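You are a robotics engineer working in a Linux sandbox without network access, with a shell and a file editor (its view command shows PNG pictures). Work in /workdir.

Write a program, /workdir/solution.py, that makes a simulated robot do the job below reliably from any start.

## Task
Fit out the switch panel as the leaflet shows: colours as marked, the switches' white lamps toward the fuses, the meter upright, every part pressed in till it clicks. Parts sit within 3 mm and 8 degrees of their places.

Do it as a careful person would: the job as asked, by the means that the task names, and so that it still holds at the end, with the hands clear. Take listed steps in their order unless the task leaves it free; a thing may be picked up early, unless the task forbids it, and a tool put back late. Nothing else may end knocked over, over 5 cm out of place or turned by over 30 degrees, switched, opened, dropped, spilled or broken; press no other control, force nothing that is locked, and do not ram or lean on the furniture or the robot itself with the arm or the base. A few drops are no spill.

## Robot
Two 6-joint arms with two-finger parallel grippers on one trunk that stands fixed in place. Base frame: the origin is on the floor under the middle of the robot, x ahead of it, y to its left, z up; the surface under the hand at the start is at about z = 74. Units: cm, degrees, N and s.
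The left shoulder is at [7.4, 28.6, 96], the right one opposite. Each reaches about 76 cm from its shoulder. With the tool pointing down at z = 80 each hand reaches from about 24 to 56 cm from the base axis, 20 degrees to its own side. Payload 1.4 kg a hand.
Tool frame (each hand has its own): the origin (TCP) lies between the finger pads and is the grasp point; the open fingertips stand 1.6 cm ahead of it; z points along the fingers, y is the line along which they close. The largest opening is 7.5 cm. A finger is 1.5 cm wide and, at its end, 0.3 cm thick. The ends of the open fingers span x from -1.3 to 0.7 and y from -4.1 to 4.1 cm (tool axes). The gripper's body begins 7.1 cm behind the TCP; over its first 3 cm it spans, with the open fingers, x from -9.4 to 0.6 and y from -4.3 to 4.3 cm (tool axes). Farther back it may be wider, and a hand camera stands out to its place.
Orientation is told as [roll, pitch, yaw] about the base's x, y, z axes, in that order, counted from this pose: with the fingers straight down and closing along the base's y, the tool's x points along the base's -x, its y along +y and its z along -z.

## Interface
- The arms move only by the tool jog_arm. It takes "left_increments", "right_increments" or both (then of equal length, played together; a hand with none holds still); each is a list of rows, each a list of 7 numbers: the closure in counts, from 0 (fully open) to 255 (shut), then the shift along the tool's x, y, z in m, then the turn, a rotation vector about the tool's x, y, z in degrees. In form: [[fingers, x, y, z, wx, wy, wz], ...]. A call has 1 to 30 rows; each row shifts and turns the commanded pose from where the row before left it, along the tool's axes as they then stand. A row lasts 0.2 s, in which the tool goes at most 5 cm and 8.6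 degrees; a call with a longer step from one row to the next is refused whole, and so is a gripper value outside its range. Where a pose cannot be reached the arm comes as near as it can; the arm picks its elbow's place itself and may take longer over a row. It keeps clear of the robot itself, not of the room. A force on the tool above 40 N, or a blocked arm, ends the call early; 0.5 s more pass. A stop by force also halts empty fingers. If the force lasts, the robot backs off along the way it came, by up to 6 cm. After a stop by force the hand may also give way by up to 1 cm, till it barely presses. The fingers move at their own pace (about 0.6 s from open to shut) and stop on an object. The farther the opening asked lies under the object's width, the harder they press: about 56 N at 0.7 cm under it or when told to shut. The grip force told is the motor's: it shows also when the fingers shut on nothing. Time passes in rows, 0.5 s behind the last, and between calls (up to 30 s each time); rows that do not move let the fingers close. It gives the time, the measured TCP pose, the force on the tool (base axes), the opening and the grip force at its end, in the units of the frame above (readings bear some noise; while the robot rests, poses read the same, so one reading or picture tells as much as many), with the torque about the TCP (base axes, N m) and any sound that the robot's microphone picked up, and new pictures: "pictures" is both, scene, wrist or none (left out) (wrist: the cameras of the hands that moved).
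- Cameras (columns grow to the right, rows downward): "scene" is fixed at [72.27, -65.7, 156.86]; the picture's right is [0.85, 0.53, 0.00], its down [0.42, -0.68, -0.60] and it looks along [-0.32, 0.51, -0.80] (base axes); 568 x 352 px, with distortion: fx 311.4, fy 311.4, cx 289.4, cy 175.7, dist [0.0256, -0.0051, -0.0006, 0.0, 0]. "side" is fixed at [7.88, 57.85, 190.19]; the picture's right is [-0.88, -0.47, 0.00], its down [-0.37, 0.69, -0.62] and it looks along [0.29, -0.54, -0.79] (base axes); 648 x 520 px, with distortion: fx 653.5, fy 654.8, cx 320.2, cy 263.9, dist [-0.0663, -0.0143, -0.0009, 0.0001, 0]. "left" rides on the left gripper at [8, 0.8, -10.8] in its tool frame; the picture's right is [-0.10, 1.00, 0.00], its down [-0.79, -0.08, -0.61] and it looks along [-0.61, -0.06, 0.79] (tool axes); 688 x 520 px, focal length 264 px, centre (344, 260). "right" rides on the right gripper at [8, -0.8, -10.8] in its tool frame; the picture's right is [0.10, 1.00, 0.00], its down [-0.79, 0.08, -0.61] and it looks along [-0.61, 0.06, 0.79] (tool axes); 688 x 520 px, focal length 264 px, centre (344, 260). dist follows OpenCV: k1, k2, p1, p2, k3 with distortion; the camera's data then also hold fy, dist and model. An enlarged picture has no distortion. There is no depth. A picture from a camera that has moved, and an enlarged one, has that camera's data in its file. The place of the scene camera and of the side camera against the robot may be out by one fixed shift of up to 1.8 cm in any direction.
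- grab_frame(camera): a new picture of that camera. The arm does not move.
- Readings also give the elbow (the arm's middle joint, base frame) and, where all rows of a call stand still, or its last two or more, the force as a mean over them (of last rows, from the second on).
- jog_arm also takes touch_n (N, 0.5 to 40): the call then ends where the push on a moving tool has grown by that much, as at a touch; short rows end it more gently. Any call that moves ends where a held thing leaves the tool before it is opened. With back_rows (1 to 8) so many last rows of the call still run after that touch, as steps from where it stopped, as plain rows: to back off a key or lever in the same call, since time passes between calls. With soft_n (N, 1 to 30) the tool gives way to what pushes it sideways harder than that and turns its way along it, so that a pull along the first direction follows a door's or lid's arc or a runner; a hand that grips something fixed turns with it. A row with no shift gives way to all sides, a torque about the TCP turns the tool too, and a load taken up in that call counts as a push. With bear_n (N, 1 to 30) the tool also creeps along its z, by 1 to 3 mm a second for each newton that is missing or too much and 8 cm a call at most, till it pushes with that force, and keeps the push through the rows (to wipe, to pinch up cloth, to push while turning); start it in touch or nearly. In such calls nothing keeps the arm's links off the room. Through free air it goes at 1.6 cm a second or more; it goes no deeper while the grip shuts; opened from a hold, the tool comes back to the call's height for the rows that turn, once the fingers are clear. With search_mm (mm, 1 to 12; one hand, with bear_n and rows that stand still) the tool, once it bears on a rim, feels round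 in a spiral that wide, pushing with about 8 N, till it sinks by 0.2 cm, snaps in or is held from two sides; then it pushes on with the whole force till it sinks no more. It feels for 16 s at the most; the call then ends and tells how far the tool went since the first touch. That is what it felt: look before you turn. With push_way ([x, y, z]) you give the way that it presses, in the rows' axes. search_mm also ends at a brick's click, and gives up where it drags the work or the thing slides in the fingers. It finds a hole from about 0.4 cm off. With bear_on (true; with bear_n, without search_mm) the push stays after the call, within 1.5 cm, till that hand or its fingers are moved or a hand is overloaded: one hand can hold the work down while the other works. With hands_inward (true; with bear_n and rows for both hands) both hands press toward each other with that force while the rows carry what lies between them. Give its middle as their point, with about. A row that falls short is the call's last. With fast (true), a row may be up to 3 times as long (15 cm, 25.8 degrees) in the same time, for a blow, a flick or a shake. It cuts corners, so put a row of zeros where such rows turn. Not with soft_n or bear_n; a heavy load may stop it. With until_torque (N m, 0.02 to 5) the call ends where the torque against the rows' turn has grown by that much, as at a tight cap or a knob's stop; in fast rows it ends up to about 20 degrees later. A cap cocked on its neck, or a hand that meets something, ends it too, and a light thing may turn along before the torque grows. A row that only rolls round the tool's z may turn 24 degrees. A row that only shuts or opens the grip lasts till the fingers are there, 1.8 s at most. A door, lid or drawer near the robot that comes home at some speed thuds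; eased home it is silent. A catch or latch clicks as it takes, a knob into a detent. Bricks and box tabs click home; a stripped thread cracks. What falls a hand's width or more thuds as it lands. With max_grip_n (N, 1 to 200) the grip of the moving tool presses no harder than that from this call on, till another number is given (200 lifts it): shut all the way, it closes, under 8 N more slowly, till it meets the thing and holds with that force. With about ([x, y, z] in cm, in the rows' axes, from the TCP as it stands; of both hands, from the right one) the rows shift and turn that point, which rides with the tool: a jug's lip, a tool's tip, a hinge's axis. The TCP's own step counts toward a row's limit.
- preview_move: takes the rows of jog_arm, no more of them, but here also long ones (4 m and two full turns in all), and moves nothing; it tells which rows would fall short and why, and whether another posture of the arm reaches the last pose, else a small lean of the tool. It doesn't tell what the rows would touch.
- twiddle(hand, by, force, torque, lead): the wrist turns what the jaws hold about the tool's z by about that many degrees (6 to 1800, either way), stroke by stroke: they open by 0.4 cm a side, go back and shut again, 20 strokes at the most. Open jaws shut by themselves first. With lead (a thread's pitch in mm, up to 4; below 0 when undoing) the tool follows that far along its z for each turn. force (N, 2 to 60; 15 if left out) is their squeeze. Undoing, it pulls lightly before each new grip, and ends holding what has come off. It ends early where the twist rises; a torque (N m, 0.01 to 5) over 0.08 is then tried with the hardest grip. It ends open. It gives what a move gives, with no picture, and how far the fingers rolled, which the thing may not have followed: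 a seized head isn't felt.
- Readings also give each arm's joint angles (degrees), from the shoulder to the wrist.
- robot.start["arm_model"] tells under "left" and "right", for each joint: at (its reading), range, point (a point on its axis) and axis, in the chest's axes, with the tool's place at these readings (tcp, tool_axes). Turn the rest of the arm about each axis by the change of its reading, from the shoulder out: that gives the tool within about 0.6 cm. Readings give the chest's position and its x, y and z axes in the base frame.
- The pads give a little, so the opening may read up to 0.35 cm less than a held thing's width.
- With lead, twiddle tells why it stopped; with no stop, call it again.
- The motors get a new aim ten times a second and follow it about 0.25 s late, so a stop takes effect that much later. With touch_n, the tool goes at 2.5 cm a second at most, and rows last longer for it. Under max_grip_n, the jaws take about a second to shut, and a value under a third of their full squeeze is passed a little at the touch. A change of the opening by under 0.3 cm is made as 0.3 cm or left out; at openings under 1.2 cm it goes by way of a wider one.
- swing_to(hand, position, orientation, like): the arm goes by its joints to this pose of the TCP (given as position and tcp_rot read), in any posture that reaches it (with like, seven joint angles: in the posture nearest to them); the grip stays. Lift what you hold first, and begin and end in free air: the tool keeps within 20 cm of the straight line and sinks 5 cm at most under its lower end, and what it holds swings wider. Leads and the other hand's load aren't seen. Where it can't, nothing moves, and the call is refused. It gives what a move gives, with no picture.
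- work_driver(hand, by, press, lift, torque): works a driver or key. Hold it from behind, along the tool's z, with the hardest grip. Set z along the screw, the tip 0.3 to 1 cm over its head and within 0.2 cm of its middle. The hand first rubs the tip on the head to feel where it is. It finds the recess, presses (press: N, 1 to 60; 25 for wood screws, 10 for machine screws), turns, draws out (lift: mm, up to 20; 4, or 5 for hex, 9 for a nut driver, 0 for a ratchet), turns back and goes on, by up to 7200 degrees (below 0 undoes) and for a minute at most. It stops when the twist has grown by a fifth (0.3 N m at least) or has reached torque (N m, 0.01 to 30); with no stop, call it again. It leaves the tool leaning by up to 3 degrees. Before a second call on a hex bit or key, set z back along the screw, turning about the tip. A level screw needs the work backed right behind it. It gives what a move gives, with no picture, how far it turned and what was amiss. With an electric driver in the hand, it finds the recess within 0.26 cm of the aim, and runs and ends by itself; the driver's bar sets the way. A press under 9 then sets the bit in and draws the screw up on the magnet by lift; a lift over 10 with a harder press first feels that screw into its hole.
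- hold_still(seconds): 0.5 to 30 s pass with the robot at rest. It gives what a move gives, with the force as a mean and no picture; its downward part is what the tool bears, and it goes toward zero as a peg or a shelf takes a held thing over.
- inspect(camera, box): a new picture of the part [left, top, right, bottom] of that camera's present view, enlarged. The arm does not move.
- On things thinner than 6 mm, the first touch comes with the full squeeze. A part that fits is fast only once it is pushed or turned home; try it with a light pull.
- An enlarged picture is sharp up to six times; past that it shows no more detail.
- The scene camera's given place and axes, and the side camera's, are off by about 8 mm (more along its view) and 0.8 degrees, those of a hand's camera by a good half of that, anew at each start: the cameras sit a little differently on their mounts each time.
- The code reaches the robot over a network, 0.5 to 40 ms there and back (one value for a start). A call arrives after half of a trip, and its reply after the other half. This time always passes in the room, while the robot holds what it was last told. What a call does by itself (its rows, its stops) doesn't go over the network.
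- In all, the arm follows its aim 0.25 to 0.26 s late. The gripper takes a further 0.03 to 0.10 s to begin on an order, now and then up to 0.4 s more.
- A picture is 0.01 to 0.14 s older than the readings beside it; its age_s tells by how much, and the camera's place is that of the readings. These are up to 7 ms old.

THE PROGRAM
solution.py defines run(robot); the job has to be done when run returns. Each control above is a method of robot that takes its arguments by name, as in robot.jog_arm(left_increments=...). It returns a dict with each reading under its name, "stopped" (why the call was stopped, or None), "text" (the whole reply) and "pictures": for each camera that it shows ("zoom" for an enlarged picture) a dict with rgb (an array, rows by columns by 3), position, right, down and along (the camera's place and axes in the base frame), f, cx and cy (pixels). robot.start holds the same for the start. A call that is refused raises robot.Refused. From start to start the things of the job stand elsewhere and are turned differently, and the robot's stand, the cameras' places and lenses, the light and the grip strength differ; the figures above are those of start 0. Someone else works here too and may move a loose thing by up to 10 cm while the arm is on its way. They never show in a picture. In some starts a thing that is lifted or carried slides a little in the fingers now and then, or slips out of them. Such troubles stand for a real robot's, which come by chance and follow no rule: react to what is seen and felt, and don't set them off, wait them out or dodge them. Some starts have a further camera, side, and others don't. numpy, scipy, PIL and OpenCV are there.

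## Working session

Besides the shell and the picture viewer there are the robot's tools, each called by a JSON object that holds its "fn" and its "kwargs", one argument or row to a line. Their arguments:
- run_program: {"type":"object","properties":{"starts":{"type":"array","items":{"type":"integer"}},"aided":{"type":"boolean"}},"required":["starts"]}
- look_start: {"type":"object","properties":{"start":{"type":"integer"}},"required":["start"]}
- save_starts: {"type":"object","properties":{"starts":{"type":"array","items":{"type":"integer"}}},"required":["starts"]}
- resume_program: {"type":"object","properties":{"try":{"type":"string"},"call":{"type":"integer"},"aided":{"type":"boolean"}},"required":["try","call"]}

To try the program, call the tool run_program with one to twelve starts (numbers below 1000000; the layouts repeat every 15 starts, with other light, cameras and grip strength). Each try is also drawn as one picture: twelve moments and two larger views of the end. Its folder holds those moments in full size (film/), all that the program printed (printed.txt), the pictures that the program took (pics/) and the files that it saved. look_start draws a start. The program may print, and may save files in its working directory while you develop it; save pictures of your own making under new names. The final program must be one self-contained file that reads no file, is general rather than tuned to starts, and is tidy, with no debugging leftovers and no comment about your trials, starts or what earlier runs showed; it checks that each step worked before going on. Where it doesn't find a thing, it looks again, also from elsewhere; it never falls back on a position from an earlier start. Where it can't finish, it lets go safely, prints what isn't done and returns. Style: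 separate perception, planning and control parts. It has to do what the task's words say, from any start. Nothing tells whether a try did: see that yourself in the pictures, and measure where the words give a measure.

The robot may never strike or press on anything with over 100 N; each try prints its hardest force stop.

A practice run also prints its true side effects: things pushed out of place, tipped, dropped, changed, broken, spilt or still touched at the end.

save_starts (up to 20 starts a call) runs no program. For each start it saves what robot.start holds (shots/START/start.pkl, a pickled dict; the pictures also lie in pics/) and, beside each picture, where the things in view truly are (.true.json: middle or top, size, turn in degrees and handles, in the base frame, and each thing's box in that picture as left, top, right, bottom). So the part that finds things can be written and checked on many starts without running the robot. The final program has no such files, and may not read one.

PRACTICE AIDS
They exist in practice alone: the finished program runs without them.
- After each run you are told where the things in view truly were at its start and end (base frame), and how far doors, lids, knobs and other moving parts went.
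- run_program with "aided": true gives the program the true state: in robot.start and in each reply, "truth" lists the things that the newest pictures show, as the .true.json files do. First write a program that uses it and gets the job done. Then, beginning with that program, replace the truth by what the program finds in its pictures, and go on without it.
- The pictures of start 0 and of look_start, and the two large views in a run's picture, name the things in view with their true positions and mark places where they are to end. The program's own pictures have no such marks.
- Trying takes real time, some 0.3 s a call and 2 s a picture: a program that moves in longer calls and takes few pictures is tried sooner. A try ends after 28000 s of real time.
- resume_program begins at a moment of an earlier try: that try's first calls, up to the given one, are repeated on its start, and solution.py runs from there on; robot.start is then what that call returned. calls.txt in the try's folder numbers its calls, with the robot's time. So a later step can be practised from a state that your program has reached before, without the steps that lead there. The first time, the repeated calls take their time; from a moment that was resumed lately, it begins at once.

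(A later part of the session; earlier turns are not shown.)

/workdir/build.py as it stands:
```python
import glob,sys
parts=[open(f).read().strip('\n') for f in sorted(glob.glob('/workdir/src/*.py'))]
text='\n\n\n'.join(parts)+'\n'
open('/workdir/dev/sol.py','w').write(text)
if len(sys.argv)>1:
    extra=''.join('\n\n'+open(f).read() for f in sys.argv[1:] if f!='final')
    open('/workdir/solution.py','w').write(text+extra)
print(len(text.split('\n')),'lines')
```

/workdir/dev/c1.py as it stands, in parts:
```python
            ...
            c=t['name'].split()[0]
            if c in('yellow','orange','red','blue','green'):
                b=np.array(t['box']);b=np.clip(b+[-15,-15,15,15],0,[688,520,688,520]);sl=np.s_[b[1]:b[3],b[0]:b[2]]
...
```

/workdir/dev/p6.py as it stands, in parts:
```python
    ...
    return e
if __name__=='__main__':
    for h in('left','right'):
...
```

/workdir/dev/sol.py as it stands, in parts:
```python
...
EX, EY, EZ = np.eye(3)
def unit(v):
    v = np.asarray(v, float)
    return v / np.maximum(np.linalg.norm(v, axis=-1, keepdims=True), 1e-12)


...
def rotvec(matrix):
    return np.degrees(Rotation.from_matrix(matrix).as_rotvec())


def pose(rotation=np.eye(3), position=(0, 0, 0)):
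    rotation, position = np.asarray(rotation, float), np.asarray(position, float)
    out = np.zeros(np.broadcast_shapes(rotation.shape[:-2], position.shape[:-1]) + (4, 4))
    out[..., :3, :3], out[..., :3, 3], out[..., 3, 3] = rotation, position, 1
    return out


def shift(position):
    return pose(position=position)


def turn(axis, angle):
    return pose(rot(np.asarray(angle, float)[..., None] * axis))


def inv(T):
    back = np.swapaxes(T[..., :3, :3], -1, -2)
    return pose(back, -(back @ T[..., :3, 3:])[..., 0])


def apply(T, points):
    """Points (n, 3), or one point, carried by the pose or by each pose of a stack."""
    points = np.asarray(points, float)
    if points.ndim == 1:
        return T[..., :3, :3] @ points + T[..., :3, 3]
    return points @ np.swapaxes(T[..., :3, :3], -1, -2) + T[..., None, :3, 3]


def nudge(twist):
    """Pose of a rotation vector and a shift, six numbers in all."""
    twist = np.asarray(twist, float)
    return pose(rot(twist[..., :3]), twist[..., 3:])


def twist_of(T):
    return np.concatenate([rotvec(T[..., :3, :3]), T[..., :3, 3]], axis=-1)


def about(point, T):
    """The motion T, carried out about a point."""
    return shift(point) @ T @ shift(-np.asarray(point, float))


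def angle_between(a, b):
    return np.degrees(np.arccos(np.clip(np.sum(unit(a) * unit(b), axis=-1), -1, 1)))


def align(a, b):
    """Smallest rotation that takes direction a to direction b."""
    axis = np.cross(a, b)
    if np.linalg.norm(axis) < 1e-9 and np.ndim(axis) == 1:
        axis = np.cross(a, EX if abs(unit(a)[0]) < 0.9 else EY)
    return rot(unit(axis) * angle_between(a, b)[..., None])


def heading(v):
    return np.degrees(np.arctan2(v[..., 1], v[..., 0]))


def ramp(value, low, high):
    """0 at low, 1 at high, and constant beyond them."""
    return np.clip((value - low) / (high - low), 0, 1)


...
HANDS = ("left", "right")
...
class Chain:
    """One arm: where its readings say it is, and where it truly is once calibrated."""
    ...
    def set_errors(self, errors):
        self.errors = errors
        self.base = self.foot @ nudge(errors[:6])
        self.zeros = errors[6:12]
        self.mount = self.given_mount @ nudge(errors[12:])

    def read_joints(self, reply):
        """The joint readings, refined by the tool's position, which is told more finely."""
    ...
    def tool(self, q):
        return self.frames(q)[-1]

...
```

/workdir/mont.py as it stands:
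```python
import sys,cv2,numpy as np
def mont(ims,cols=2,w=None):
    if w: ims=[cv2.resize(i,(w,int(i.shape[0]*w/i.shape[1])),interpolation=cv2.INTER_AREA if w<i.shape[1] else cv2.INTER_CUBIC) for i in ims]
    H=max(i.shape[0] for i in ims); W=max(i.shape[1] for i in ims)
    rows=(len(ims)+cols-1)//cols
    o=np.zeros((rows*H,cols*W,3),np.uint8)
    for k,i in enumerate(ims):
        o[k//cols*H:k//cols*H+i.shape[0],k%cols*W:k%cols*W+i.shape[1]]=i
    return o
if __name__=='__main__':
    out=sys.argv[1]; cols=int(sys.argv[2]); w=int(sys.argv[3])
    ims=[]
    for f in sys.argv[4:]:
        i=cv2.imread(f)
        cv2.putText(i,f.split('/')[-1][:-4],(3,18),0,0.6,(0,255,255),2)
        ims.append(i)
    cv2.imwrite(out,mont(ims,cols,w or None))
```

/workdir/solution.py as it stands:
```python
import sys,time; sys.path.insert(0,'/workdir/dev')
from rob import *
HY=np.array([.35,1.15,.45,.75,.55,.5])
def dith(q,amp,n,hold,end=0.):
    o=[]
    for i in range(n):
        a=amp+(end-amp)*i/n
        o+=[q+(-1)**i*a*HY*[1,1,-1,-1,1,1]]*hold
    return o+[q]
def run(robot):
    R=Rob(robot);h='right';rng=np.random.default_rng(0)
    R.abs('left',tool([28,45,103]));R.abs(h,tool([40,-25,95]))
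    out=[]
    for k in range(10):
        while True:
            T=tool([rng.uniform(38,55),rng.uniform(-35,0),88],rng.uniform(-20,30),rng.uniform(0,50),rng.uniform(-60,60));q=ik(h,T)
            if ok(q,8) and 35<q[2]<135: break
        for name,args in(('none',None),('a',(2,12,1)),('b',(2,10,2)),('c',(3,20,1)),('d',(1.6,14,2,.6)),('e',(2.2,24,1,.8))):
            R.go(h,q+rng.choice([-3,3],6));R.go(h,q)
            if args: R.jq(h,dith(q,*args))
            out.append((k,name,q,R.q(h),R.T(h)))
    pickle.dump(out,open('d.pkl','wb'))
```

```bash
cd /workdir && sed -i "s/if c in('yellow','orange','red','blue','green'):/if c in('yellow','orange','red','blue','green') and 'box' in t:/" dev/c1.py && python3 dev/c1.py
```

```text
 0 l wood [180. 149. 105.] frac 0.55 u[-0.05  0.04] v[-0.06  0.06] ys(0.12,-1.86) bs(-0.80,0.90) rf(0.47,0.07) gs(-1.09,-0.37) bf(-0.35,0.74) rs(1.29,0.02) yf(-0.01,-0.97)
 0 r wood [189. 146. 100.] frac 0.60 u[-0.05  0.03] v[-0.07  0.06] ys(0.11,-1.95) of(0.31,-0.26) bs(-0.83,1.18) gs(-1.08,-0.47) bf(-0.47,0.76) yf(-0.06,-1.23)
 1 l wood [207. 164. 114.] frac 0.50 u[-0.06  0.04] v[-0.05  0.08] of(0.26,-0.36) bs(-0.78,0.90) gs(-0.98,-0.24) bf(-0.32,0.63) rs(0.97,0.23)
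 1 r wood [219. 164. 111.] frac 0.60 u[-0.14  0.04] v[-0.08  0.24] ys(0.13,-1.98) of(0.32,-1.06) bs(-0.84,1.07) rf(0.88,0.08) gs(-0.98,-0.53) bf(-0.71,0.85) rs(1.51,-0.15)
 2 l wood [197. 163. 114.] frac 0.34 u[-0.04  0.05] v[-0.08  0.05] ys(0.07,-1.91) bs(-0.82,0.98) gs(-0.95,-0.38) bf(-0.24,0.55)
 2 r wood [200. 161. 113.] frac 0.59 u[-0.05  0.04] v[-0.07  0.05] ys(0.14,-1.88) of(0.24,-0.50) bs(-0.85,1.19) rf(1.23,0.10) gs(-1.38,-0.76) bf(-0.28,0.71) rs(1.71,0.32) yf(-0.09,-0.96)
 3 l wood [170. 139.  96.] frac 0.54 u[-0.04  0.03] v[-0.06  0.06] ys(-0.01,-1.50) of(0.14,-0.44) bs(-0.74,0.92) gs(-1.03,-0.27) bf(-0.32,0.71) rs(1.27,0.06) yf(0.02,-0.50)
 3 r wood [176. 144. 104.] frac 0.56 u[-0.06  0.04] v[-0.07  0.06] of(0.33,-0.79) bs(-0.16,0.57) bf(-0.46,0.81) rs(1.33,-0.00) yf(0.09,-0.79)
 4 l wood [204. 162. 111.] frac 0.58 u[-0.04  0.02] v[-0.06  0.06] ys(-0.08,-1.63) of(0.36,-0.41) bs(-0.28,0.68) rf(0.60,0.20) gs(-0.98,-0.40) bf(-0.17,0.52) rs(1.22,0.13) yf(-0.02,-0.37)
 4 r wood [188. 147.  99.] frac 0.57 u[-0.09  0.04] v[-0.08  0.15] of(0.32,-0.33) bs(-0.71,1.00) gs(-0.94,-0.28) bf(-0.17,0.52)
 5 l wood [221. 165. 110.] frac 0.61 u[-0.14  0.04] v[-0.07  0.24] ys(0.08,-1.57) of(0.22,-0.65) bs(-0.76,0.90) gs(-1.03,-0.45) bf(-0.66,0.90) rs(1.28,0.03)
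 5 r wood [196. 153. 104.] frac 0.59 u[-0.07  0.03] v[-0.06  0.14] of(0.32,-0.72) gs(-1.04,-0.42) bf(-0.44,0.83) rs(1.23,0.01)
 6 l wood [208. 163. 112.] frac 0.36 u[-0.1   0.06] v[-0.07  0.2 ] of(0.25,-0.26) bs(-0.93,0.94) gs(-1.04,-0.47) rs(1.30,0.01)
 6 r wood [214. 168. 120.] frac 0.58 u[-0.06  0.03] v[-0.06  0.06] ys(0.10,-1.85) of(0.19,-0.20) bs(-0.88,0.93) rf(0.87,0.14) gs(-0.94,-0.26) rs(1.25,0.02)
 7 l wood [181. 155. 111.] frac 0.54 u[-0.04  0.04] v[-0.06  0.06] ys(0.10,-1.82) of(0.34,-0.71) bs(-0.70,0.96) gs(-1.09,-0.31) rs(1.25,0.04) yf(-0.07,-0.82)
 7 r wood [180. 145. 102.] frac 0.61 u[-0.04  0.03] v[-0.06  0.05] ys(0.08,-1.89) of(0.35,-0.71) bs(-0.71,0.96) gs(-1.03,-0.30) bf(-0.22,0.58) rs(1.32,0.14) yf(-0.04,-0.72)
 8 l wood [215. 180. 131.] frac 0.51 u[-0.05  0.07] v[-0.09  0.06] ys(0.07,-1.03) bs(-0.85,0.98) rf(0.73,0.16) gs(-1.01,-0.27) bf(-0.46,0.73) rs(1.15,0.03)
 8 r wood [213. 173. 129.] frac 0.58 u[-0.11  0.03] v[-0.06  0.05] ys(0.05,-2.09) of(0.20,-0.30) bs(-0.94,1.09) rf(0.93,0.18) gs(-1.11,-0.55) bf(-0.59,0.81) rs(1.28,0.02) yf(-0.02,-0.53)
 9 l wood [204. 164. 118.] frac 0.34 u[-0.05  0.06] v[-0.08  0.05] ys(0.12,-1.95) of(0.23,-0.23) rf(0.43,0.16) gs(-0.99,-0.40) bf(-0.28,0.63)
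 9 r wood [182. 150. 111.] frac 0.59 u[-0.05  0.04] v[-0.07  0.05] ys(0.12,-1.88) of(0.25,-0.25) bs(-0.91,0.94) rf(0.45,0.10) gs(-1.21,-0.47) bf(-0.24,0.60) yf(-0.06,-0.79)
10 l wood [193. 150. 100.] frac 0.58 u[-0.05  0.04] v[-0.05  0.06] ys(0.01,-1.78) gs(-0.98,-0.37) rs(1.21,-0.02) yf(-0.06,-0.86)
10 r wood [191. 153. 109.] frac 0.56 u[-0.04  0.03] v[-0.06  0.05] ys(-0.01,-1.75) of(0.27,-0.24) bs(-0.78,0.97) gs(-0.75,-0.24) bf(-0.27,0.64) rs(1.31,0.02) yf(-0.05,-1.05)
11 l wood [180. 146. 101.] frac 0.53 u[-0.05  0.05] v[-0.06  0.09] ys(0.07,-1.59) of(0.23,-0.16) bs(-0.94,0.96) gs(-1.10,-0.31) bf(-0.49,0.84) rs(1.20,0.12)
11 r wood [185. 149. 103.] frac 0.58 u[-0.04  0.03] v[-0.06  0.05] ys(0.07,-1.80) of(0.29,-0.28) bs(-0.89,0.95) rf(0.38,0.17) gs(-1.04,-0.31) bf(-0.67,0.93) rs(1.23,0.03)
12 l wood [180. 145. 102.] frac 0.52 u[-0.04  0.03] v[-0.07  0.06] ys(0.11,-1.84) bs(-0.94,0.95) rf(0.98,-0.24) gs(-1.04,-0.29) rs(1.37,0.03) yf(0.01,-0.77)
12 r wood [184. 144. 101.] frac 0.62 u[-0.05  0.04] v[-0.07  0.05] ys(0.12,-1.90) bs(-0.97,0.95) rf(0.55,0.15) gs(-1.17,-0.45) bf(-0.50,0.78) yf(-0.09,-0.44)
13 l wood [179. 141.  96.] frac 0.31 u[-0.06  0.05] v[-0.06  0.14] ys(0.12,-1.90) of(0.27,-0.28) bs(-0.78,0.98) gs(-1.11,-0.31) yf(-0.06,-0.35)
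13 r wood [188. 147. 101.] frac 0.58 u[-0.04  0.04] v[-0.06  0.06] ys(0.13,-1.87) of(0.28,-0.39) bs(-0.90,0.96) gs(-1.06,-0.34) bf(-0.59,0.87) rs(1.59,0.03) yf(-0.05,-0.47)
14 l wood [176. 139.  93.] frac 0.58 u[-0.04  0.04] v[-0.06  0.07] ys(0.11,-1.96) of(0.39,-0.83) bs(-0.80,1.07) gs(-1.12,-0.54) bf(-0.75,0.90) rs(1.53,-0.04) yf(-0.03,-0.50)
14 r wood [184. 151. 106.] frac 0.57 u[-0.06  0.03] v[-0.07  0.06] ys(0.11,-1.69) of(0.36,-0.46) bs(-0.68,0.89) gs(-1.05,-0.35) bf(-0.32,0.70) yf(-0.00,-0.30)
```

```bash
cd /workdir && cat > src/c_models.py <<'E'
# =============================================================================================
# Models of the things
# =============================================================================================


class Prism:
    """A convex outline drawn up from one height to another. Without thickness it is a print."""

    def __init__(self, colour, outline, bottom, top, bevel=0.0):
        self.colour, self.bottom, self.top, self.bevel = colour, bottom, top, bevel
        self.outline = np.asarray(outline, float)
        self.flat = bottom == top
        ring = np.c_[self.outline, np.zeros(len(outline))]
        self.vertices = np.r_[ring + bottom * EZ, ring + top * EZ]
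        self.sides = unit(np.cross(np.roll(ring, -1, axis=0) - ring, EZ))
        self.planes = np.r_[np.c_[self.sides, -np.sum(self.sides * ring, axis=1)],
                            [[0, 0, -1, bottom], [0, 0, 1, -top]]]

    def edges(self):
        """The ends of each edge's core line, and the normals of the faces that meet there."""
        count = len(self.sides)
        before = np.roll(self.sides, 1, axis=0)
        inward = (self.sides + before) / (1 + np.sum(self.sides * before, axis=1, keepdims=True))
        low = self.vertices[:count] - self.bevel * (inward - EZ)
        high = self.vertices[count:] - self.bevel * (inward + EZ)
        for i in range(count):
            j = (i + 1) % count
            if self.flat:
                yield high[i], high[j], self.sides[i] + 1e3 * EZ, self.sides[i] - 1e3 * EZ
            else:
                yield high[i], high[j], self.sides[i], EZ
                yield low[i], low[j], self.sides[i], -EZ
                yield low[i], high[i], self.sides[i], before[i]


def block(colour, width, depth, bottom, top, at=(0, 0), bevel=0.0):
    outline = np.array([[-1, -1], [1, -1], [1, 1], [-1, 1]]) * [width / 2, depth / 2]
    return Prism(colour, outline + at, bottom, top, bevel)


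def disc(colour, diameter, bottom, top, at=(0, 0)):
    angles = np.radians(np.arange(0, 360, 9))
    return Prism(colour, diameter / 2 * np.c_[np.cos(angles), np.sin(angles)] + at, bottom, top)


class Shape:
    """A stack of prisms, with points spread along its edges for fitting it to pictures."""

    def __init__(self, prisms, spacing=0.16):
        self.prisms = prisms
        self.solids = [prism for prism in prisms if not prism.flat]
        self.vertices = np.concatenate([prism.vertices for prism in self.solids])
        self.low, self.high = self.vertices.min(axis=0), self.vertices.max(axis=0)
        self.centre = (self.low + self.high) / 2
        self.radius = np.linalg.norm(self.vertices - self.centre, axis=1).max()
        rows = []
        for number, prism in enumerate(prisms):
            for start, end, first, second in prism.edges():
                length = np.linalg.norm(end - start)
                count = int(np.clip(length / spacing, 1, 24))
                for part in (np.arange(count) + 1) / (count + 1):
                    rows.append([*start + part * (end - start), *unit(end - start), *first, *second,
                                 prism.bevel, number])
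        rows = np.array(rows)
        self.core, self.along, self.first, self.second = np.split(rows[:, :12], 4, axis=1)
        self.bevel, self.owner = rows[:, 12], rows[:, 13].astype(int)
        self.colour = np.array([prism.colour for prism in prisms])[self.owner]


def ray_entry(planes, eye, points, grown=0.0):
    """Share of the way from the eye to each point at which a convex body is met; inf if never."""
    start = planes[:, :3] @ eye + planes[:, 3] - grown
    slope = (points - eye) @ planes[:, :3].T
    slope[np.abs(slope) < 1e-9] = 1e-9
    share = -start / slope
    near = np.where(slope < 0, share, 0).max(axis=1, initial=0)
    far = np.where(slope > 0, share, np.inf).min(axis=1)
    return np.where(near < far, near, np.inf)


def moved_planes(T, planes):
    normals = planes[:, :3] @ T[:3, :3].T
    return np.c_[normals, planes[:, 3] - normals @ T[:3, 3]]


def hull_planes(points):
    return np.unique(np.round(ConvexHull(points).equations, 5), axis=0)
E
cat > src/e_vision.py <<'E'
# =============================================================================================
# Perception: pictures, colours, and the fitting of shapes
# =============================================================================================

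# Tints, told by log(red / green) and log(blue / green) against the bench's wood:
# direction and its tolerance in degrees, and the strength from which the tint counts.
TINTS = {"red": (0, 28, 0.5), "orange": (-60, 17, 0.45), "yellow": (-90, 11, 0.5),
         "green": (198, 28, 0.45), "blue": (126, 24, 0.8)}
NEUTRAL = np.array([-0.2, 0.33])
WOOD = np.array([190.0, 152.0, 106.0])


def wood_colour(rgb):
    hsv = cv2.cvtColor(rgb, cv2.COLOR_RGB2HSV)
    wooden = cv2.inRange(hsv, (9, 60, 70), (25, 180, 255)) > 0
    return np.median(rgb[wooden], axis=0) if wooden.mean() > 0.1 else None


def level(colour, logs):
    """A measure that is higher on things of this colour than around them."""
    red, green, blue = np.moveaxis(logs, -1, 0)
    if colour in TINTS:
        way = np.radians(TINTS[colour][0])
        return (red - green) * np.cos(way) + (blue - green) * np.sin(way)
    if colour in ("black", "hole", "plate"):
        return -np.maximum(np.maximum(red, green - 0.2), blue - 0.55)
    if colour == "white":
        return np.minimum(np.minimum(red + 0.55, green + 0.35), blue)
    if colour == "timber":
        return 2 * green
    return 2 * (blue - 0.6 * red)


def likeness(colour, logs):
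    """From 0 to 1: how surely a pixel has this colour."""
    red, green, blue = np.moveaxis(logs, -1, 0)
    tint = np.stack([red - green, blue - green], axis=-1)
    if colour in TINTS:
        way, tolerance, strength = TINTS[colour]
        off = np.abs((heading(tint) - way + 180) % 360 - 180)
        return (ramp(level(colour, logs), 0.6 * strength, 1.4 * strength)
                * ramp(off, 1.4 * tolerance, 0.6 * tolerance))
    grey = ramp(np.linalg.norm(tint - NEUTRAL, axis=-1), 0.36, 0.2)
    if colour in ("black", "hole"):
        return ramp(level(colour, logs), 0.9, 1.4)
    if colour == "plate":
        return ramp(level(colour, logs), 0.3, 0.7) * np.maximum(grey, likeness("black", logs))
    if colour == "timber":
        return ramp(np.linalg.norm(tint, axis=-1), 0.25, 0.12) * ramp(green, -0.9, -0.5)
    return grey * (ramp(green, -0.4, 0.0) if colour == "white" else ramp(green, -0.9, -0.5))


class View:
    """A picture, its camera's pose, and the convex bodies that may hide things in it."""

    def __init__(self, rgb, lens, camera, wood, blinds=()):
        self.rgb, self.lens, self.camera, self.wood = rgb, lens, camera, wood
        self.blinds = list(blinds)
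        self.eye = camera[:3, 3]
        self.size = np.array(rgb.shape[1::-1])

    def logs(self, rgb):
        return np.log(rgb + 12.0) - np.log(self.wood + 12.0)

    def project(self, points):
        local = apply(inv(self.camera), points)
        return local[..., :2] / np.maximum(local[..., 2:], 1e-3) * self.lens[0, 0] + self.lens[:2, 2]

    def rays(self, pixels):
        flat = (np.asarray(pixels, float) - self.lens[:2, 2]) / self.lens[0, 0]
        return unit(np.concatenate([flat, np.ones_like(flat[..., :1])], -1) @ self.camera[:3, :3].T)

    def on_level(self, pixels, height):
        """Where these pixels' rays meet a level plane."""
        rays = self.rays(pixels)
        return self.eye + rays * ((height - self.eye[2]) / np.minimum(rays[..., 2:], -1e-3))

    def shows(self, points, border=2.0, grown=0.1):
        pixels = self.project(points)
        seen = np.all((pixels > border) & (pixels < self.size - 1 - border), axis=-1)
        for planes in self.blinds:
            seen &= ray_entry(planes, self.eye, points, grown) > 1
        return seen

    def sample(self, pixels):
        pixels = pixels.astype(np.float32)
        if not hasattr(self, "smooth"):
            self.smooth = cv2.GaussianBlur(self.rgb.astype(np.float32), (0, 0), 0.7)
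        return cv2.remap(self.smooth, pixels[..., 0], pixels[..., 1], cv2.INTER_LINEAR,
                         borderMode=cv2.BORDER_REPLICATE)


def outline_points(shape, T, view):
    """The points of the shape's outlines that the view shows, with tangent, outward way, colour."""
    eye = apply(inv(T), view.eye)
    ray = unit(shape.core - eye)
    kept = np.nonzero(np.sum(ray * shape.first, axis=1) * np.sum(ray * shape.second, axis=1) < 0)[0]
    along, owner, colour = shape.along[kept], shape.owner[kept], shape.colour[kept]
    outward = unit(np.cross(along, ray[kept]))
    outward *= np.sign(np.sum(outward * (shape.first + shape.second)[kept], axis=1, keepdims=True))
    points = shape.core[kept] + shape.bevel[kept, None] * outward
    seen = view.shows(apply(T, points)) & (np.abs(np.sum(along * ray[kept], axis=1)) < 0.99)
    for number, prism in enumerate(shape.prisms):
        if not prism.flat:
            hidden = ray_entry(prism.planes, eye, points, -0.015) < 1
            merged = np.isfinite(ray_entry(prism.planes, eye, points + 0.05 * outward))
            seen &= (owner == number) | ~(hidden | (merged & (colour == prism.colour)))
    return points[seen], along[seen], outward[seen], colour[seen]


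def find_edges(shape, T, view, reach):
    """Looks across the shape's outlines, up to reach cm to each side, for the picture's edges.

    Gives the outline points, their pixel normals, the pixels found, the pixels per cm there,
    and whether an edge was found.
    """
    points, along, outward, colour = outline_points(shape, T, view)
    if not len(points):
        return points, np.zeros((0, 2)), np.zeros((0, 2)), np.zeros(0), np.zeros(0, bool)
    pixels = view.project(apply(T, points))
    tangent = unit(view.project(apply(T, points + 0.01 * along)) - pixels)
    normal = (view.project(apply(T, points + 0.01 * outward)) - pixels) / 0.01
    normal -= tangent * np.sum(normal * tangent, axis=1, keepdims=True)
    scale, normal = np.linalg.norm(normal, axis=1), unit(normal)
    step = np.maximum(reach * scale / 14, 0.5)
    places = np.arange(-18, 19)
    lines = pixels[:, None] + (step[:, None] * places)[..., None] * normal[:, None]
    rgb = sum(view.sample(lines + side * tangent[:, None]) for side in (-1.5, 0, 1.5)) / 3
    logs = view.logs(rgb)
    levels = np.zeros(rgb.shape[:2])
    for name in set(colour):
        levels[colour == name] = level(name, logs[colour == name])
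    fall = -gaussian_filter1d(levels, 1.6, axis=1, order=1)
    contrast = np.linalg.norm(gaussian_filter1d(rgb, 1.4, axis=1, order=1), axis=2)
    merit = np.sqrt(np.clip(fall, 0, None) * contrast) * np.exp(-0.5 * (places / 14) ** 2)
    rough = merit.argmax(axis=1)
    best = np.where(np.abs(places - places[rough, None]) <= 3, contrast, -1).argmax(axis=1)
    best = np.clip(best, 1, len(places) - 2)
    rows = np.arange(len(points))
    before, peak, after = (contrast[rows, best + k] for k in (-1, 0, 1))
    fine = np.clip(0.5 * (before - after) / np.minimum(before - 2 * peak + after, -1e-6), -1, 1)
    found = (peak >= np.maximum(before, after)) & (peak > 1.2) & (fall[rows, rough] > 0.02)
    found &= np.abs(places[best]) < 16
    return points, normal, pixels + ((places[best] + fine) * step)[:, None] * normal, scale, found


class Fit:
    """A fitted pose, its information matrix, and the share of the outlines that bear it out."""

    def __init__(self, T, information, share, count):
        self.pose, self.information, self.share, self.count = T, information, share, count


def fit_shape(shape, guess, views, spread, reaches=(0.4, 0.25, 0.12, 0.07, 0.05), expected=None):
    """Moves the shape till its outlines lie on the views' edges.

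    spread tells how far the pose may lie from the expected one: degrees about the world's axes,
    then cm along them at the shape's centre. A seventh unknown takes up the swelling of bright
    or dark things by blur, which would otherwise pass for distance.
    """
    expected = guess if expected is None else expected
    prior = np.diag(1 / np.r_[spread, 0.5] ** 2)
    T, swelling = guess, 0.0
    for reach in reaches:
        edges = [find_edges(shape, T, view, reach) for view in views]
        for _ in range(3):
            centre = apply(T, shape.centre)
            rows, misses, noises = [], [], []
            for view, (points, normal, pixels, scale, found) in zip(views, edges):
                world = apply(T, points[found])
                local = apply(inv(view.camera), world)
                normal, depth = normal[found], local[:, 2:]
                slope = np.c_[normal, -np.sum(normal * local[:, :2], axis=1) / depth[:, 0]]
                slope = slope * view.lens[0, 0] / depth @ view.camera[:3, :3].T
                rows.append(np.c_[np.radians(np.cross(world - centre, slope)), slope,
                                  np.ones(len(world))])
                misses.append(np.sum((pixels[found] - view.project(world)) * normal, axis=1))
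                noises.append(np.hypot(0.6, (0.008 + reach / 8) * scale[found]))
            rows, misses, noises = map(np.concatenate, (rows, misses, noises))
            misses -= swelling
            weight = 1 / (noises ** 2 + misses ** 2) / 4
            information = rows.T @ (weight[:, None] * rows)
            strayed = np.r_[rotvec(T[:3, :3] @ expected[:3, :3].T),
                            centre - apply(expected, shape.centre), swelling]
            step = np.linalg.solve(information + prior, rows.T @ (weight * misses) - prior @ strayed)
            T, swelling = about(centre, nudge(step[:6])) @ T, swelling + step[6]
    count = sum(len(found) for *_, found in edges)
    coupling = information[:6, 6]
    information = information[:6, :6] - np.outer(coupling, coupling) / (information + prior)[6, 6]
    return Fit(T, information, np.sum(np.abs(misses) < 2 * noises) / max(count, 1), count)
E
cat > dev/dv.py <<'E'
import sys; sys.path.insert(0,'/workdir/dev'); sys.path.insert(0,'/workdir')
from sol import *
import pickle,json,time
from mont import mont
np.set_printoptions(precision=2,suppress=True,linewidth=170)
def lens(p): return np.array([[p['f'],0,p['cx']-.5],[0,p['f'],p['cy']-.5],[0,0,1]])
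def draw(view,items,txt='',crop=True,reach=0.06):
    im=cv2.resize(view.rgb[:,:,::-1],None,fx=2,fy=2,interpolation=cv2.INTER_LINEAR);allp=[]
    for shape,T in items:
        pts,n,px,sc,f=find_edges(shape,T,view,reach)
        if not len(pts): continue
        u=view.project(apply(T,pts));allp.append(u)
        for a,b,g in zip(u,px,f):
            ok=g and np.linalg.norm(a-b)<1.5
            cv2.circle(im,tuple(np.round((a*2+.5)*8).astype(int)),14,(0,255,0) if ok else (255,0,255),-1,cv2.LINE_AA,3)
    if crop and allp:
        u=np.concatenate(allp)*2;c=(u.min(0)+u.max(0))/2;r=int(np.ptp(u,axis=0).max()*.6+20)
        M=np.array([[1,0,r-c[0]],[0,1,r-c[1]]]);im=cv2.warpAffine(im,M,(2*r,2*r));im=cv2.resize(im,(500,500),interpolation=cv2.INTER_AREA)
    cv2.putText(im,txt,(3,20),0,.65,(0,255,255),2)
    return im
def save(ims,cols=4,w=400,name='a'): cv2.imwrite(f'/workdir/v/{name}.png',mont(ims,cols,w))
E
python3 build.py
```

```text
517 lines
```

```bash
cd /workdir && cat >> src/e_vision.py <<'E'


class Patch(View):
    """The part of a view around a point, as a camera aimed at that point would show it."""

    def __init__(self, view, point, radius, density):
        half = int(radius * density) + 1
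        focal = density * np.linalg.norm(point - view.eye)
        axes = align(view.camera[:3, 2], point - view.eye) @ view.camera[:3, :3]
        lens = np.array([[focal, 0, half], [0, focal, half], [0, 0, 1]])
        super().__init__(np.zeros((2 * half + 1,) * 2 + (3,)), lens, pose(axes, view.eye), view.wood)
        grid = np.stack(np.meshgrid(*[np.arange(2 * half + 1)] * 2), axis=-1).reshape(-1, 2)
        points = self.eye + self.rays(grid) * focal / density
        self.rgb = view.sample(view.project(points).reshape(*self.size, 2))
        self.clear = view.shows(points).reshape(self.size).astype(np.float32)
        self.maps = {}

    def likeness(self, colour):
        if colour not in self.maps:
            self.maps[colour] = likeness(colour, self.logs(self.rgb)).astype(np.float32) * self.clear
        return self.maps[colour]

    def paint(self, shape, T):
        """For each colour the pixels where the shape would show it, and the rim around them all."""
        height = apply(inv(T), self.eye)[2]
        names = sorted(set(shape.colour))
        canvas = np.zeros(self.size, np.uint8)
        for prism in sorted(shape.prisms, key=lambda p: (
                -abs(height - np.clip(height, p.bottom, p.top)), p.flat == (height > p.top))):
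            pixels = np.clip(self.project(apply(T, prism.vertices)), -2000, 2000)
            cv2.fillConvexPoly(canvas, cv2.convexHull(np.round(pixels * 8).astype(np.int32)),
                               names.index(prism.colour) + 1, shift=3)
        rim = (cv2.dilate(canvas, np.ones((7, 7))) > 0) & (canvas == 0)
        return {name: canvas == number + 1 for number, name in enumerate(names)}, rim

    def terms(self, shape, T):
        """Pairs of evidence and mask; their products add up to the support for this pose."""
        masks, rim = self.paint(shape, T)
        terms = [(2 * self.likeness(name) - self.clear, mask) for name, mask in masks.items()]
        return terms + [(-self.likeness(shape.prisms[0].colour), rim)]

    def support(self, shape, T):
        """How well the colours bear the pose out, from -1 to 1, and the share of it in sight."""
        terms = self.terms(shape, T)
        body = np.any([mask for _, mask in terms[:-1]], axis=0)
        in_sight = self.clear[body].sum()
        total = sum(evidence[mask].sum() for evidence, mask in terms)
        return total / max(in_sight, 1), in_sight / max(body.sum(), 1)

    def slide(self, shape, T):
        """The level shift of the shape that the colours bear out best, and the support for it."""
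        terms = self.terms(shape, T)
        left, top, width, height = cv2.boundingRect(terms[-1][1].astype(np.uint8))
        if not width:
            return -np.inf, T
        window = np.s_[top:top + height, left:left + width]
        total = sum(cv2.matchTemplate(evidence, mask[window].astype(np.float32), cv2.TM_CCORR)
                    for evidence, mask in terms if mask.any())
        _, best, _, corner = cv2.minMaxLoc(total)
        centre = apply(T, shape.centre)
        moved = self.on_level(self.project(centre) + corner - [left, top], centre[2])
        return best, shift(moved - centre) @ T


def patch_for(shape, view, point, slack, fineness=1.0):
    return Patch(view, point, 1.15 * shape.radius + slack, fineness * max(24 / shape.radius, 6))


def rough_poses(shape, rests, view, near, slack, count=4):
    """The likeliest few unlike poses of a shape that rests on a level top close to a point."""
    patch = patch_for(shape, view, near + EZ * (apply(rests[0], shape.centre)[2]), slack)
    step = 12 if shape.radius < 5 else 4
    tried = []
    for rest, yaw in itertools.product(rests, range(0, 360, step)):
        tried.append(patch.slide(shape, shift(near) @ turn(EZ, yaw) @ rest))
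    chosen = []
    for _, T in sorted(tried, key=lambda item: -item[0]):
        if len(chosen) < count and all(np.linalg.norm(rotvec(T[:3, :3].T @ other[:3, :3])) > 2.5 * step
                                       for other in chosen):
            chosen.append(T)
    return chosen
E
cat >> src/c_models.py <<'E'


def rest_pose(shape, down):
    """The shape on a level top, centred over the origin, on its stable face nearest to down."""
    planes = hull_planes(shape.vertices)
    face = planes[np.argmax(planes[:, :3] @ unit(down))]
    T = pose(align(face[:3], -EZ), [0, 0, -face[3]])
    return shift(-apply(T, shape.centre) * [1, 1, 0]) @ T
E
python3 build.py && cat > dev/cal5.py <<'E'
from dv import *
def chains(start='0'):
    st=pickle.load(open('/workdir/shots/0/start.pkl','rb'))
    P,D=pickle.load(open('/workdir/dev/cal0.pkl','rb'));C={}
    for h in HANDS:
        c=Chain(st,h);d=[x for x in D if x[0]==h and x[5]<.5]
        q=np.array([c.read_joints(x[2]) for x in d]);cam=shift([0,0,-.2])@np.array([x[4] for x in d])
        def f(e):
            c.set_errors(e);E=twist_of(inv(cam)@c.tool(q)@c.mount)
            return np.r_[(E/[.15,.15,.15,.05,.05,.05]).ravel(),e/c.SPREAD]
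        r=least_squares(f,np.zeros(18));f(r.x);C[h]=c
        print(h,r.x,r.fun[:-18].reshape(-1,6).std(0))
    return C
if __name__=='__main__':
    C=chains();log=pickle.load(open('/workdir/runs/008_start0/log.pkl','rb'));V=[]
    for l in log:
        if l['name']=='inspect' and l['tag'][0]!='ownzoom':
            n,h,c,el,az=l['tag'];p=l['reply']['pictures']['zoom'];q=C[h].read_joints(l['state'])
            V.append((n,h,np.array(c),p['rgb'],lens(p),C[h].tool(q),C[h].mount))
    pickle.dump(V,open('/workdir/dev/v8.pkl','wb'))
E
python3 dev/cal5.py
cat > dev/dims.py <<'E'
from dv import *
V=pickle.load(open('/workdir/dev/v8.pkl','rb'))
def fingers(T,op=7.5):
    o=[]
    for s in(-1,1):
        pts=[[x,s*(op/2+t*k),z] for x,z,t in[(.6,1.6,.25),(-.5,1.6,.25),(-1.7,0,.45),(.65,0,.45),(.65,-5.5,2.4),(-9.4,-5.6,2.4),(-9.4,-7.1,2.4),(.65,-7.1,2.4)] for k in(0,1)]
        o.append(moved_planes(T,hull_planes(np.array(pts))))
    return o
W={'left':np.array([180.,149,105]),'right':np.array([189.,146,100])}
def mk(n,col,P):
    P=type('o',(),P)
    if n=='fuse': return Shape([block(col,P.w,P.t,P.z1,P.H,bevel=P.b)]+[block('metal',P.bw,P.bt,0,P.z1,(s*P.bx,0)) for s in(-1,1)],.0937)
    if n=='switch': return Shape([block(col,P.w,P.l,0,P.z1,bevel=P.b),block('black',P.fw,P.fl,P.z1,P.z2,bevel=P.fb),block(col,P.rw,P.rl,P.z2,P.H,(0,P.ry),bevel=P.rb),block('white',P.lw,P.ll,P.H,P.H,(0,P.ly))],.157)
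    if n=='key': return Shape([block(col,P.w,P.l,0,P.z1,bevel=P.b),disc(col,P.d,P.z1,P.z2),block(col,P.hw,P.hl,P.z2,P.H,bevel=P.hb)],.157)
    if n=='meter': return Shape([block('black',P.w,P.l,0,P.z1,bevel=P.b),block('black',P.fw,P.fl,P.z1,P.H,bevel=P.fb),block('white',P.ww,P.wl,P.H,P.H)]+[block(c,P.cw,P.cl,P.H+1e-3,P.H+1e-3,(P.cw*i+P.cx,P.cy)) for i,c in((-1,'red'),(0,'yellow'),(1,'green'))],.157)
    if n=='outlet': return Shape([disc('black',P.d,0,P.z1),disc('black',P.D,P.z1,P.H),disc('metal',P.r1,P.H,P.H),disc('black',P.r2,P.H+1e-3,P.H+1e-3)],.157)
    if n=='cover':
        o=[]
        for w,l,t,z0,z1 in((P.w,P.l,P.t,0,P.z1),(P.w2,P.l2,P.t2,P.z2,P.H)):
            o+=[block('white',w,t,z0,z1,(0,s*(l-t)/2)) for s in(-1,1)]+[block('white',t,l,z0,z1,(s*(w-t)/2,0)) for s in(-1,1)]
        return Shape(o,.157)
P0=dict(fuse=dict(w=1.9,t=.5,z1=.7,H=1.9,b=.05,bw=.52,bt=.06,bx=.48),
 switch=dict(w=2.,l=3.6,z1=2.1,b=.08,fw=2.4,fl=4.2,z2=2.35,fb=.05,rw=1.8,rl=3.2,H=3.5,rb=.1,ry=0,lw=.9,ll=.8,ly=.95),
 key=dict(w=1.2,l=.8,z1=1.6,b=.08,d=2.,z2=1.95,hw=3.,hl=.8,H=3.8,hb=.12),
 meter=dict(w=4.4,l=2.4,z1=1.9,b=.08,fw=5.,fl=3.,H=2.8,fb=.08,ww=4.5,wl=2.5,cw=1.2,cl=.4,cx=0,cy=.6),
 outlet=dict(d=2.8,z1=2.,D=3.6,H=3.,r1=2.35,r2=1.95),
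 cover=dict(w=16.1,l=2.1,t=.22,z1=.25,w2=16.1,l2=2.1,t2=.22,z2=2.35,H=2.4))
DOWN=dict(fuse=[EY],switch=[[1,0,-.1],[-1,0,-.1]],key=[[0,1,.35]],meter=[-EZ],outlet=[-EZ],cover=[-EZ])
FIX=dict(fuse=['w'],switch=['l'],key=['hw'],meter=['w'],outlet=['d'],cover=['w'])
def colour(n,c):
    return {'fuse':'blue' if c[0]>40 else 'yellow','switch':'yellow' if c[0]<45 else 'green','key':'red'}.get(n)
def run(n):
    P=dict(P0[n]);items=[]
    for m,h,c,rgb,K,T,M in V:
        if m!=n: continue
        v=View(rgb,K,T@M,W[h],fingers(T));col=colour(n,c);S=mk(n,col,P);t=time.time()
        rs=rough_poses(S,[rest_pose(S,d) for d in DOWN[n]],v,np.r_[c[:2],74],1.5)
        fs=[fit_shape(S,r,[v],[2,2,10,.5,.5,.2]) for r in rs]
        sup=[patch_for(S,v,apply(f.pose,S.centre),.3,2).support(S,f.pose)[0] for f in fs];k=int(np.argmax(sup))
        items.append([v,col,fs[k].pose]);print(col,apply(fs[k].pose,S.centre),heading(fs[k].pose[:3,0]).round(1),angle_between(fs[k].pose[:3,2],EZ).round(1),np.array(sup),round(fs[k].share,2),round(time.time()-t,2))
    keys=[k for k in P if k not in FIX[n]]
    for it in range(6):
        A=np.eye(len(keys))/.15**2;b=np.array([P0[n][k]-P[k] for k in keys])/.15**2
        for item in items:
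            v,col,T=item;S=mk(n,col,P);f=fit_shape(S,T,[v],[3,3,10,.5,.5,.5],(.15,.08,.05) if it<3 else (.05,.05));T=item[2]=f.pose
            pts,nn,px,sc,g=find_edges(S,T,v,.2 if it<2 else .1 if it<4 else .05)
            idx=np.array([np.argmin(np.linalg.norm(S.core-p,axis=1)+1e3*0) for p in pts]);ray=unit(S.core-apply(inv(T),v.eye))
            sil=np.nonzero((ray*S.first).sum(1)*(ray*S.second).sum(1)<0)[0]
            idx=np.array([sil[np.argmin(np.abs(np.linalg.norm(S.core[sil]-p,axis=1)-S.bevel[sil]))] for p in pts])
            out=unit(np.cross(S.along[idx],ray[idx]));out*=np.sign((out*(S.first+S.second)[idx]).sum(1,keepdims=True))
            F=lambda S,T:((v.project(apply(T,S.core[idx]+S.bevel[idx,None]*out))-px)*nn).sum(1)[g]
            r=F(S,T);w=1/((2 if it<3 else .7)**2+r**2)
            Jc=np.array([(F(S,T@nudge(1e-4*e))-r)/1e-4 for e in np.eye(6)]).T
            Jp=np.array([(F(mk(n,col,{**P,k:P[k]+1e-6}),T)-r)/1e-6 for k in keys]).T
            Jp=Jp-Jc@np.linalg.solve(Jc.T@(w[:,None]*Jc)+1e-3*np.eye(6),Jc.T@(w[:,None]*Jp))
            A+=Jp.T@(w[:,None]*Jp);b-=Jp.T@(w*r)
        for k,x in zip(keys,np.linalg.solve(A,b)): P[k]+=x
    print(n,{k:round(float(x),3) for k,x in P.items()})
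    ims=[]
    for v,col,T in items:
        S=mk(n,col,P);f=fit_shape(S,T,[v],[3,3,10,.5,.5,.5],(.05,.05));ims.append(draw(v,[(S,f.pose)],f'{f.share:.2f} z{apply(f.pose,S.centre)[2]:.2f}'))
    return ims
if __name__=='__main__':
    ims=[]
    for n in sys.argv[1:]: o=run(n);ims+=o[::max(1,len(o)//4)][:4]
    save(ims)
E
python3 dev/dims.py fuse switch key
```

```text
606 lines
left [ 0.2  -0.74 -0.06  1.1  -0.19 -0.59 -0.01  1.13 -1.47  4.48 -0.68  0.5  -0.02  0.05  0.12 -0.03 -0.35  0.16] [5.56 2.3  2.95 3.39 6.23 2.43]
right [-0.03 -0.48 -0.21  0.34 -0.24 -0.27 -0.05 -0.12 -0.17  0.94 -0.91  1.    0.41 -0.04  0.24 -0.32 -0.18  0.66] [0.86 1.   0.79 1.27 0.96 1.1 ]
blue [ 47.65 -31.67  73.97] 0.3 91.8 [0.75 0.3  0.13 0.12] 0.91 0.1
blue [ 47.68 -31.79  74.1 ] -0.1 92.5 [0.69 0.26 0.12 0.08] 0.9 0.09
blue [ 47.49 -31.78  74.27] -0.4 92.6 [ 0.55  0.19  0.01 -0.03] 0.99 0.1
blue [ 47.63 -31.72  74.03] 1.0 91.3 [0.54 0.18 0.1  0.07] 0.94 0.1
blue [ 47.78 -31.85  74.02] 0.8 91.2 [0.52 0.21 0.16 0.14] 1.0 0.09
blue [ 47.53 -31.83  74.17] 0.4 91.4 [ 0.38  0.06 -0.04 -0.09] 0.9 0.1
blue [ 47.38 -31.35  74.04] -0.4 91.0 [0.49 0.13 0.06 0.05] 0.8 0.1
blue [ 47.52 -31.87  74.01] -0.6 90.9 [0.51 0.17 0.12 0.1 ] 0.88 0.09
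blue [ 47.57 -31.53  74.09] 0.2 92.3 [ 0.32 -0.06 -0.11 -0.05] 0.98 0.09
yellow [ 29.19 -27.18  74.14] 49.1 89.8 [0.76 0.31 0.13 0.12] 0.73 0.09
yellow [ 29.34 -27.1   74.06] 49.5 90.0 [0.72 0.26 0.21 0.13] 0.99 0.08
yellow [ 29.35 -27.17  74.02] 49.3 90.8 [0.62 0.21 0.2  0.1 ] 0.99 0.09
yellow [ 29.34 -27.36  74.12] 49.6 91.2 [0.65 0.32 0.09 0.07] 0.83 0.09
yellow [ 29.36 -27.31  74.03] 48.6 90.1 [0.68 0.26 0.25 0.21] 0.99 0.09
yellow [ 29.34 -27.29  74.08] 49.2 91.2 [0.63 0.21 0.21 0.1 ] 1.0 0.09
yellow [ 29.2  -27.1   74.01] 50.1 91.0 [0.62 0.32 0.32 0.12] 0.97 0.09
yellow [ 29.1  -27.36  74.22] 48.9 90.6 [0.7  0.3  0.17 0.09] 0.96 0.09
yellow [ 29.14 -27.14  74.04] 49.0 90.1 [0.67 0.29 0.12 0.12] 0.72 0.1
fuse {'w': 1.9, 't': 0.498, 'z1': 0.668, 'H': 1.907, 'b': 0.096, 'bw': 0.534, 'bt': 0.011, 'bx': 0.474}
yellow [39.94 19.41 74.98] 17.2 84.1 [0.77 0.77 0.44 0.47] 0.54 0.19
yellow [40.16 19.27 75.05] 17.7 81.4 [0.72 0.72 0.5  0.5 ] 0.76 0.18
yellow [40.51 19.12 74.97] 13.4 78.8 [0.67 0.67 0.41 0.41] 0.85 0.18
yellow [40.18 19.39 74.87] 7.9 81.6 [0.67 0.67 0.35 0.35] 0.81 0.18
yellow [40.09 19.83 74.89] 39.8 82.1 [0.72 0.72 0.32 0.32] 0.78 0.18
yellow [40.33 19.13 75.13] 19.4 84.1 [0.5  0.5  0.39 0.39] 0.68 0.18
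yellow [39.77 19.72 74.75] -177.4 82.2 [ 0.02  0.01 -0.18 -0.18] 0.56 0.18
yellow [40.12 19.55 74.76] -168.4 80.5 [0.62 0.57 0.32 0.32] 0.75 0.18
yellow [40.04 19.41 74.84] -167.5 80.8 [0.69 0.61 0.41 0.41] 0.81 0.18
green [50.12 25.25 74.8 ] 92.1 84.4 [0.81 0.8  0.48 0.49] 0.57 0.18
green [49.92 25.59 74.53] -73.7 85.9 [0.77 0.77 0.41 0.41] 0.58 0.19
green [49.92 25.33 74.82] -108.3 86.3 [0.71 0.71 0.35 0.36] 0.6 0.18
green [49.68 25.4  74.8 ] 94.4 81.4 [0.76 0.63 0.3  0.3 ] 0.78 0.18
green [49.73 25.54 74.64] -83.1 80.0 [0.71 0.71 0.41 0.41] 0.85 0.18
green [50.2  25.32 74.88] 84.4 82.3 [0.7  0.69 0.31 0.29] 0.66 0.18
green [49.8  25.53 74.84] 93.4 81.4 [0.63 0.47 0.25 0.25] 0.83 0.18
green [49.81 25.42 74.72] -88.7 80.7 [0.63 0.63 0.42 0.42] 0.85 0.18
green [49.99 25.24 74.72] 91.5 86.3 [0.67 0.64 0.38 0.38] 0.44 0.18
switch {'w': 2.003, 'l': 3.6, 'z1': 1.942, 'b': 0.154, 'fw': 2.45, 'fl': 4.246, 'z2': 2.326, 'fb': 0.223, 'rw': 1.948, 'rl': 3.394, 'H': 3.526, 'rb': 0.286, 'ry': 0.002, 'lw': 1.177, 'll': 0.833, 'ly': 0.966}
red [ 53.65 -31.96  74.47] 179.4 108.8 [0.8  0.43 0.43 0.32] 0.86 0.09
red [ 53.9  -32.2   74.45] 179.3 108.1 [0.75 0.58 0.4  0.44] 0.73 0.09
red [ 53.92 -32.21  74.58] -179.9 108.4 [0.74 0.69 0.64 0.37] 0.91 0.08
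red [ 53.71 -32.05  74.63] 179.0 107.1 [0.72 0.58 0.38 0.39] 0.75 0.08
red [ 53.84 -32.45  74.56] 178.9 110.0 [0.7  0.41 0.39 0.27] 0.76 0.08
red [ 53.82 -32.2   74.7 ] -179.7 108.1 [0.73 0.71 0.63 0.42] 0.9 0.08
red [ 53.53 -31.68  74.65] -179.5 108.3 [0.64 0.57 0.36 0.39] 0.74 0.08
red [ 53.52 -32.31  74.6 ] 179.7 110.8 [0.65 0.46 0.24 0.29] 0.75 0.08
red [ 53.48 -31.82  74.46] 179.5 110.4 [0.6  0.39 0.34 0.33] 0.75 0.09
key {'w': 1.188, 'l': 0.783, 'z1': 1.615, 'b': 0.135, 'd': 2.019, 'z2': 1.925, 'hw': 3.0, 'hl': 0.699, 'H': 3.836, 'hb': 0.286}
```

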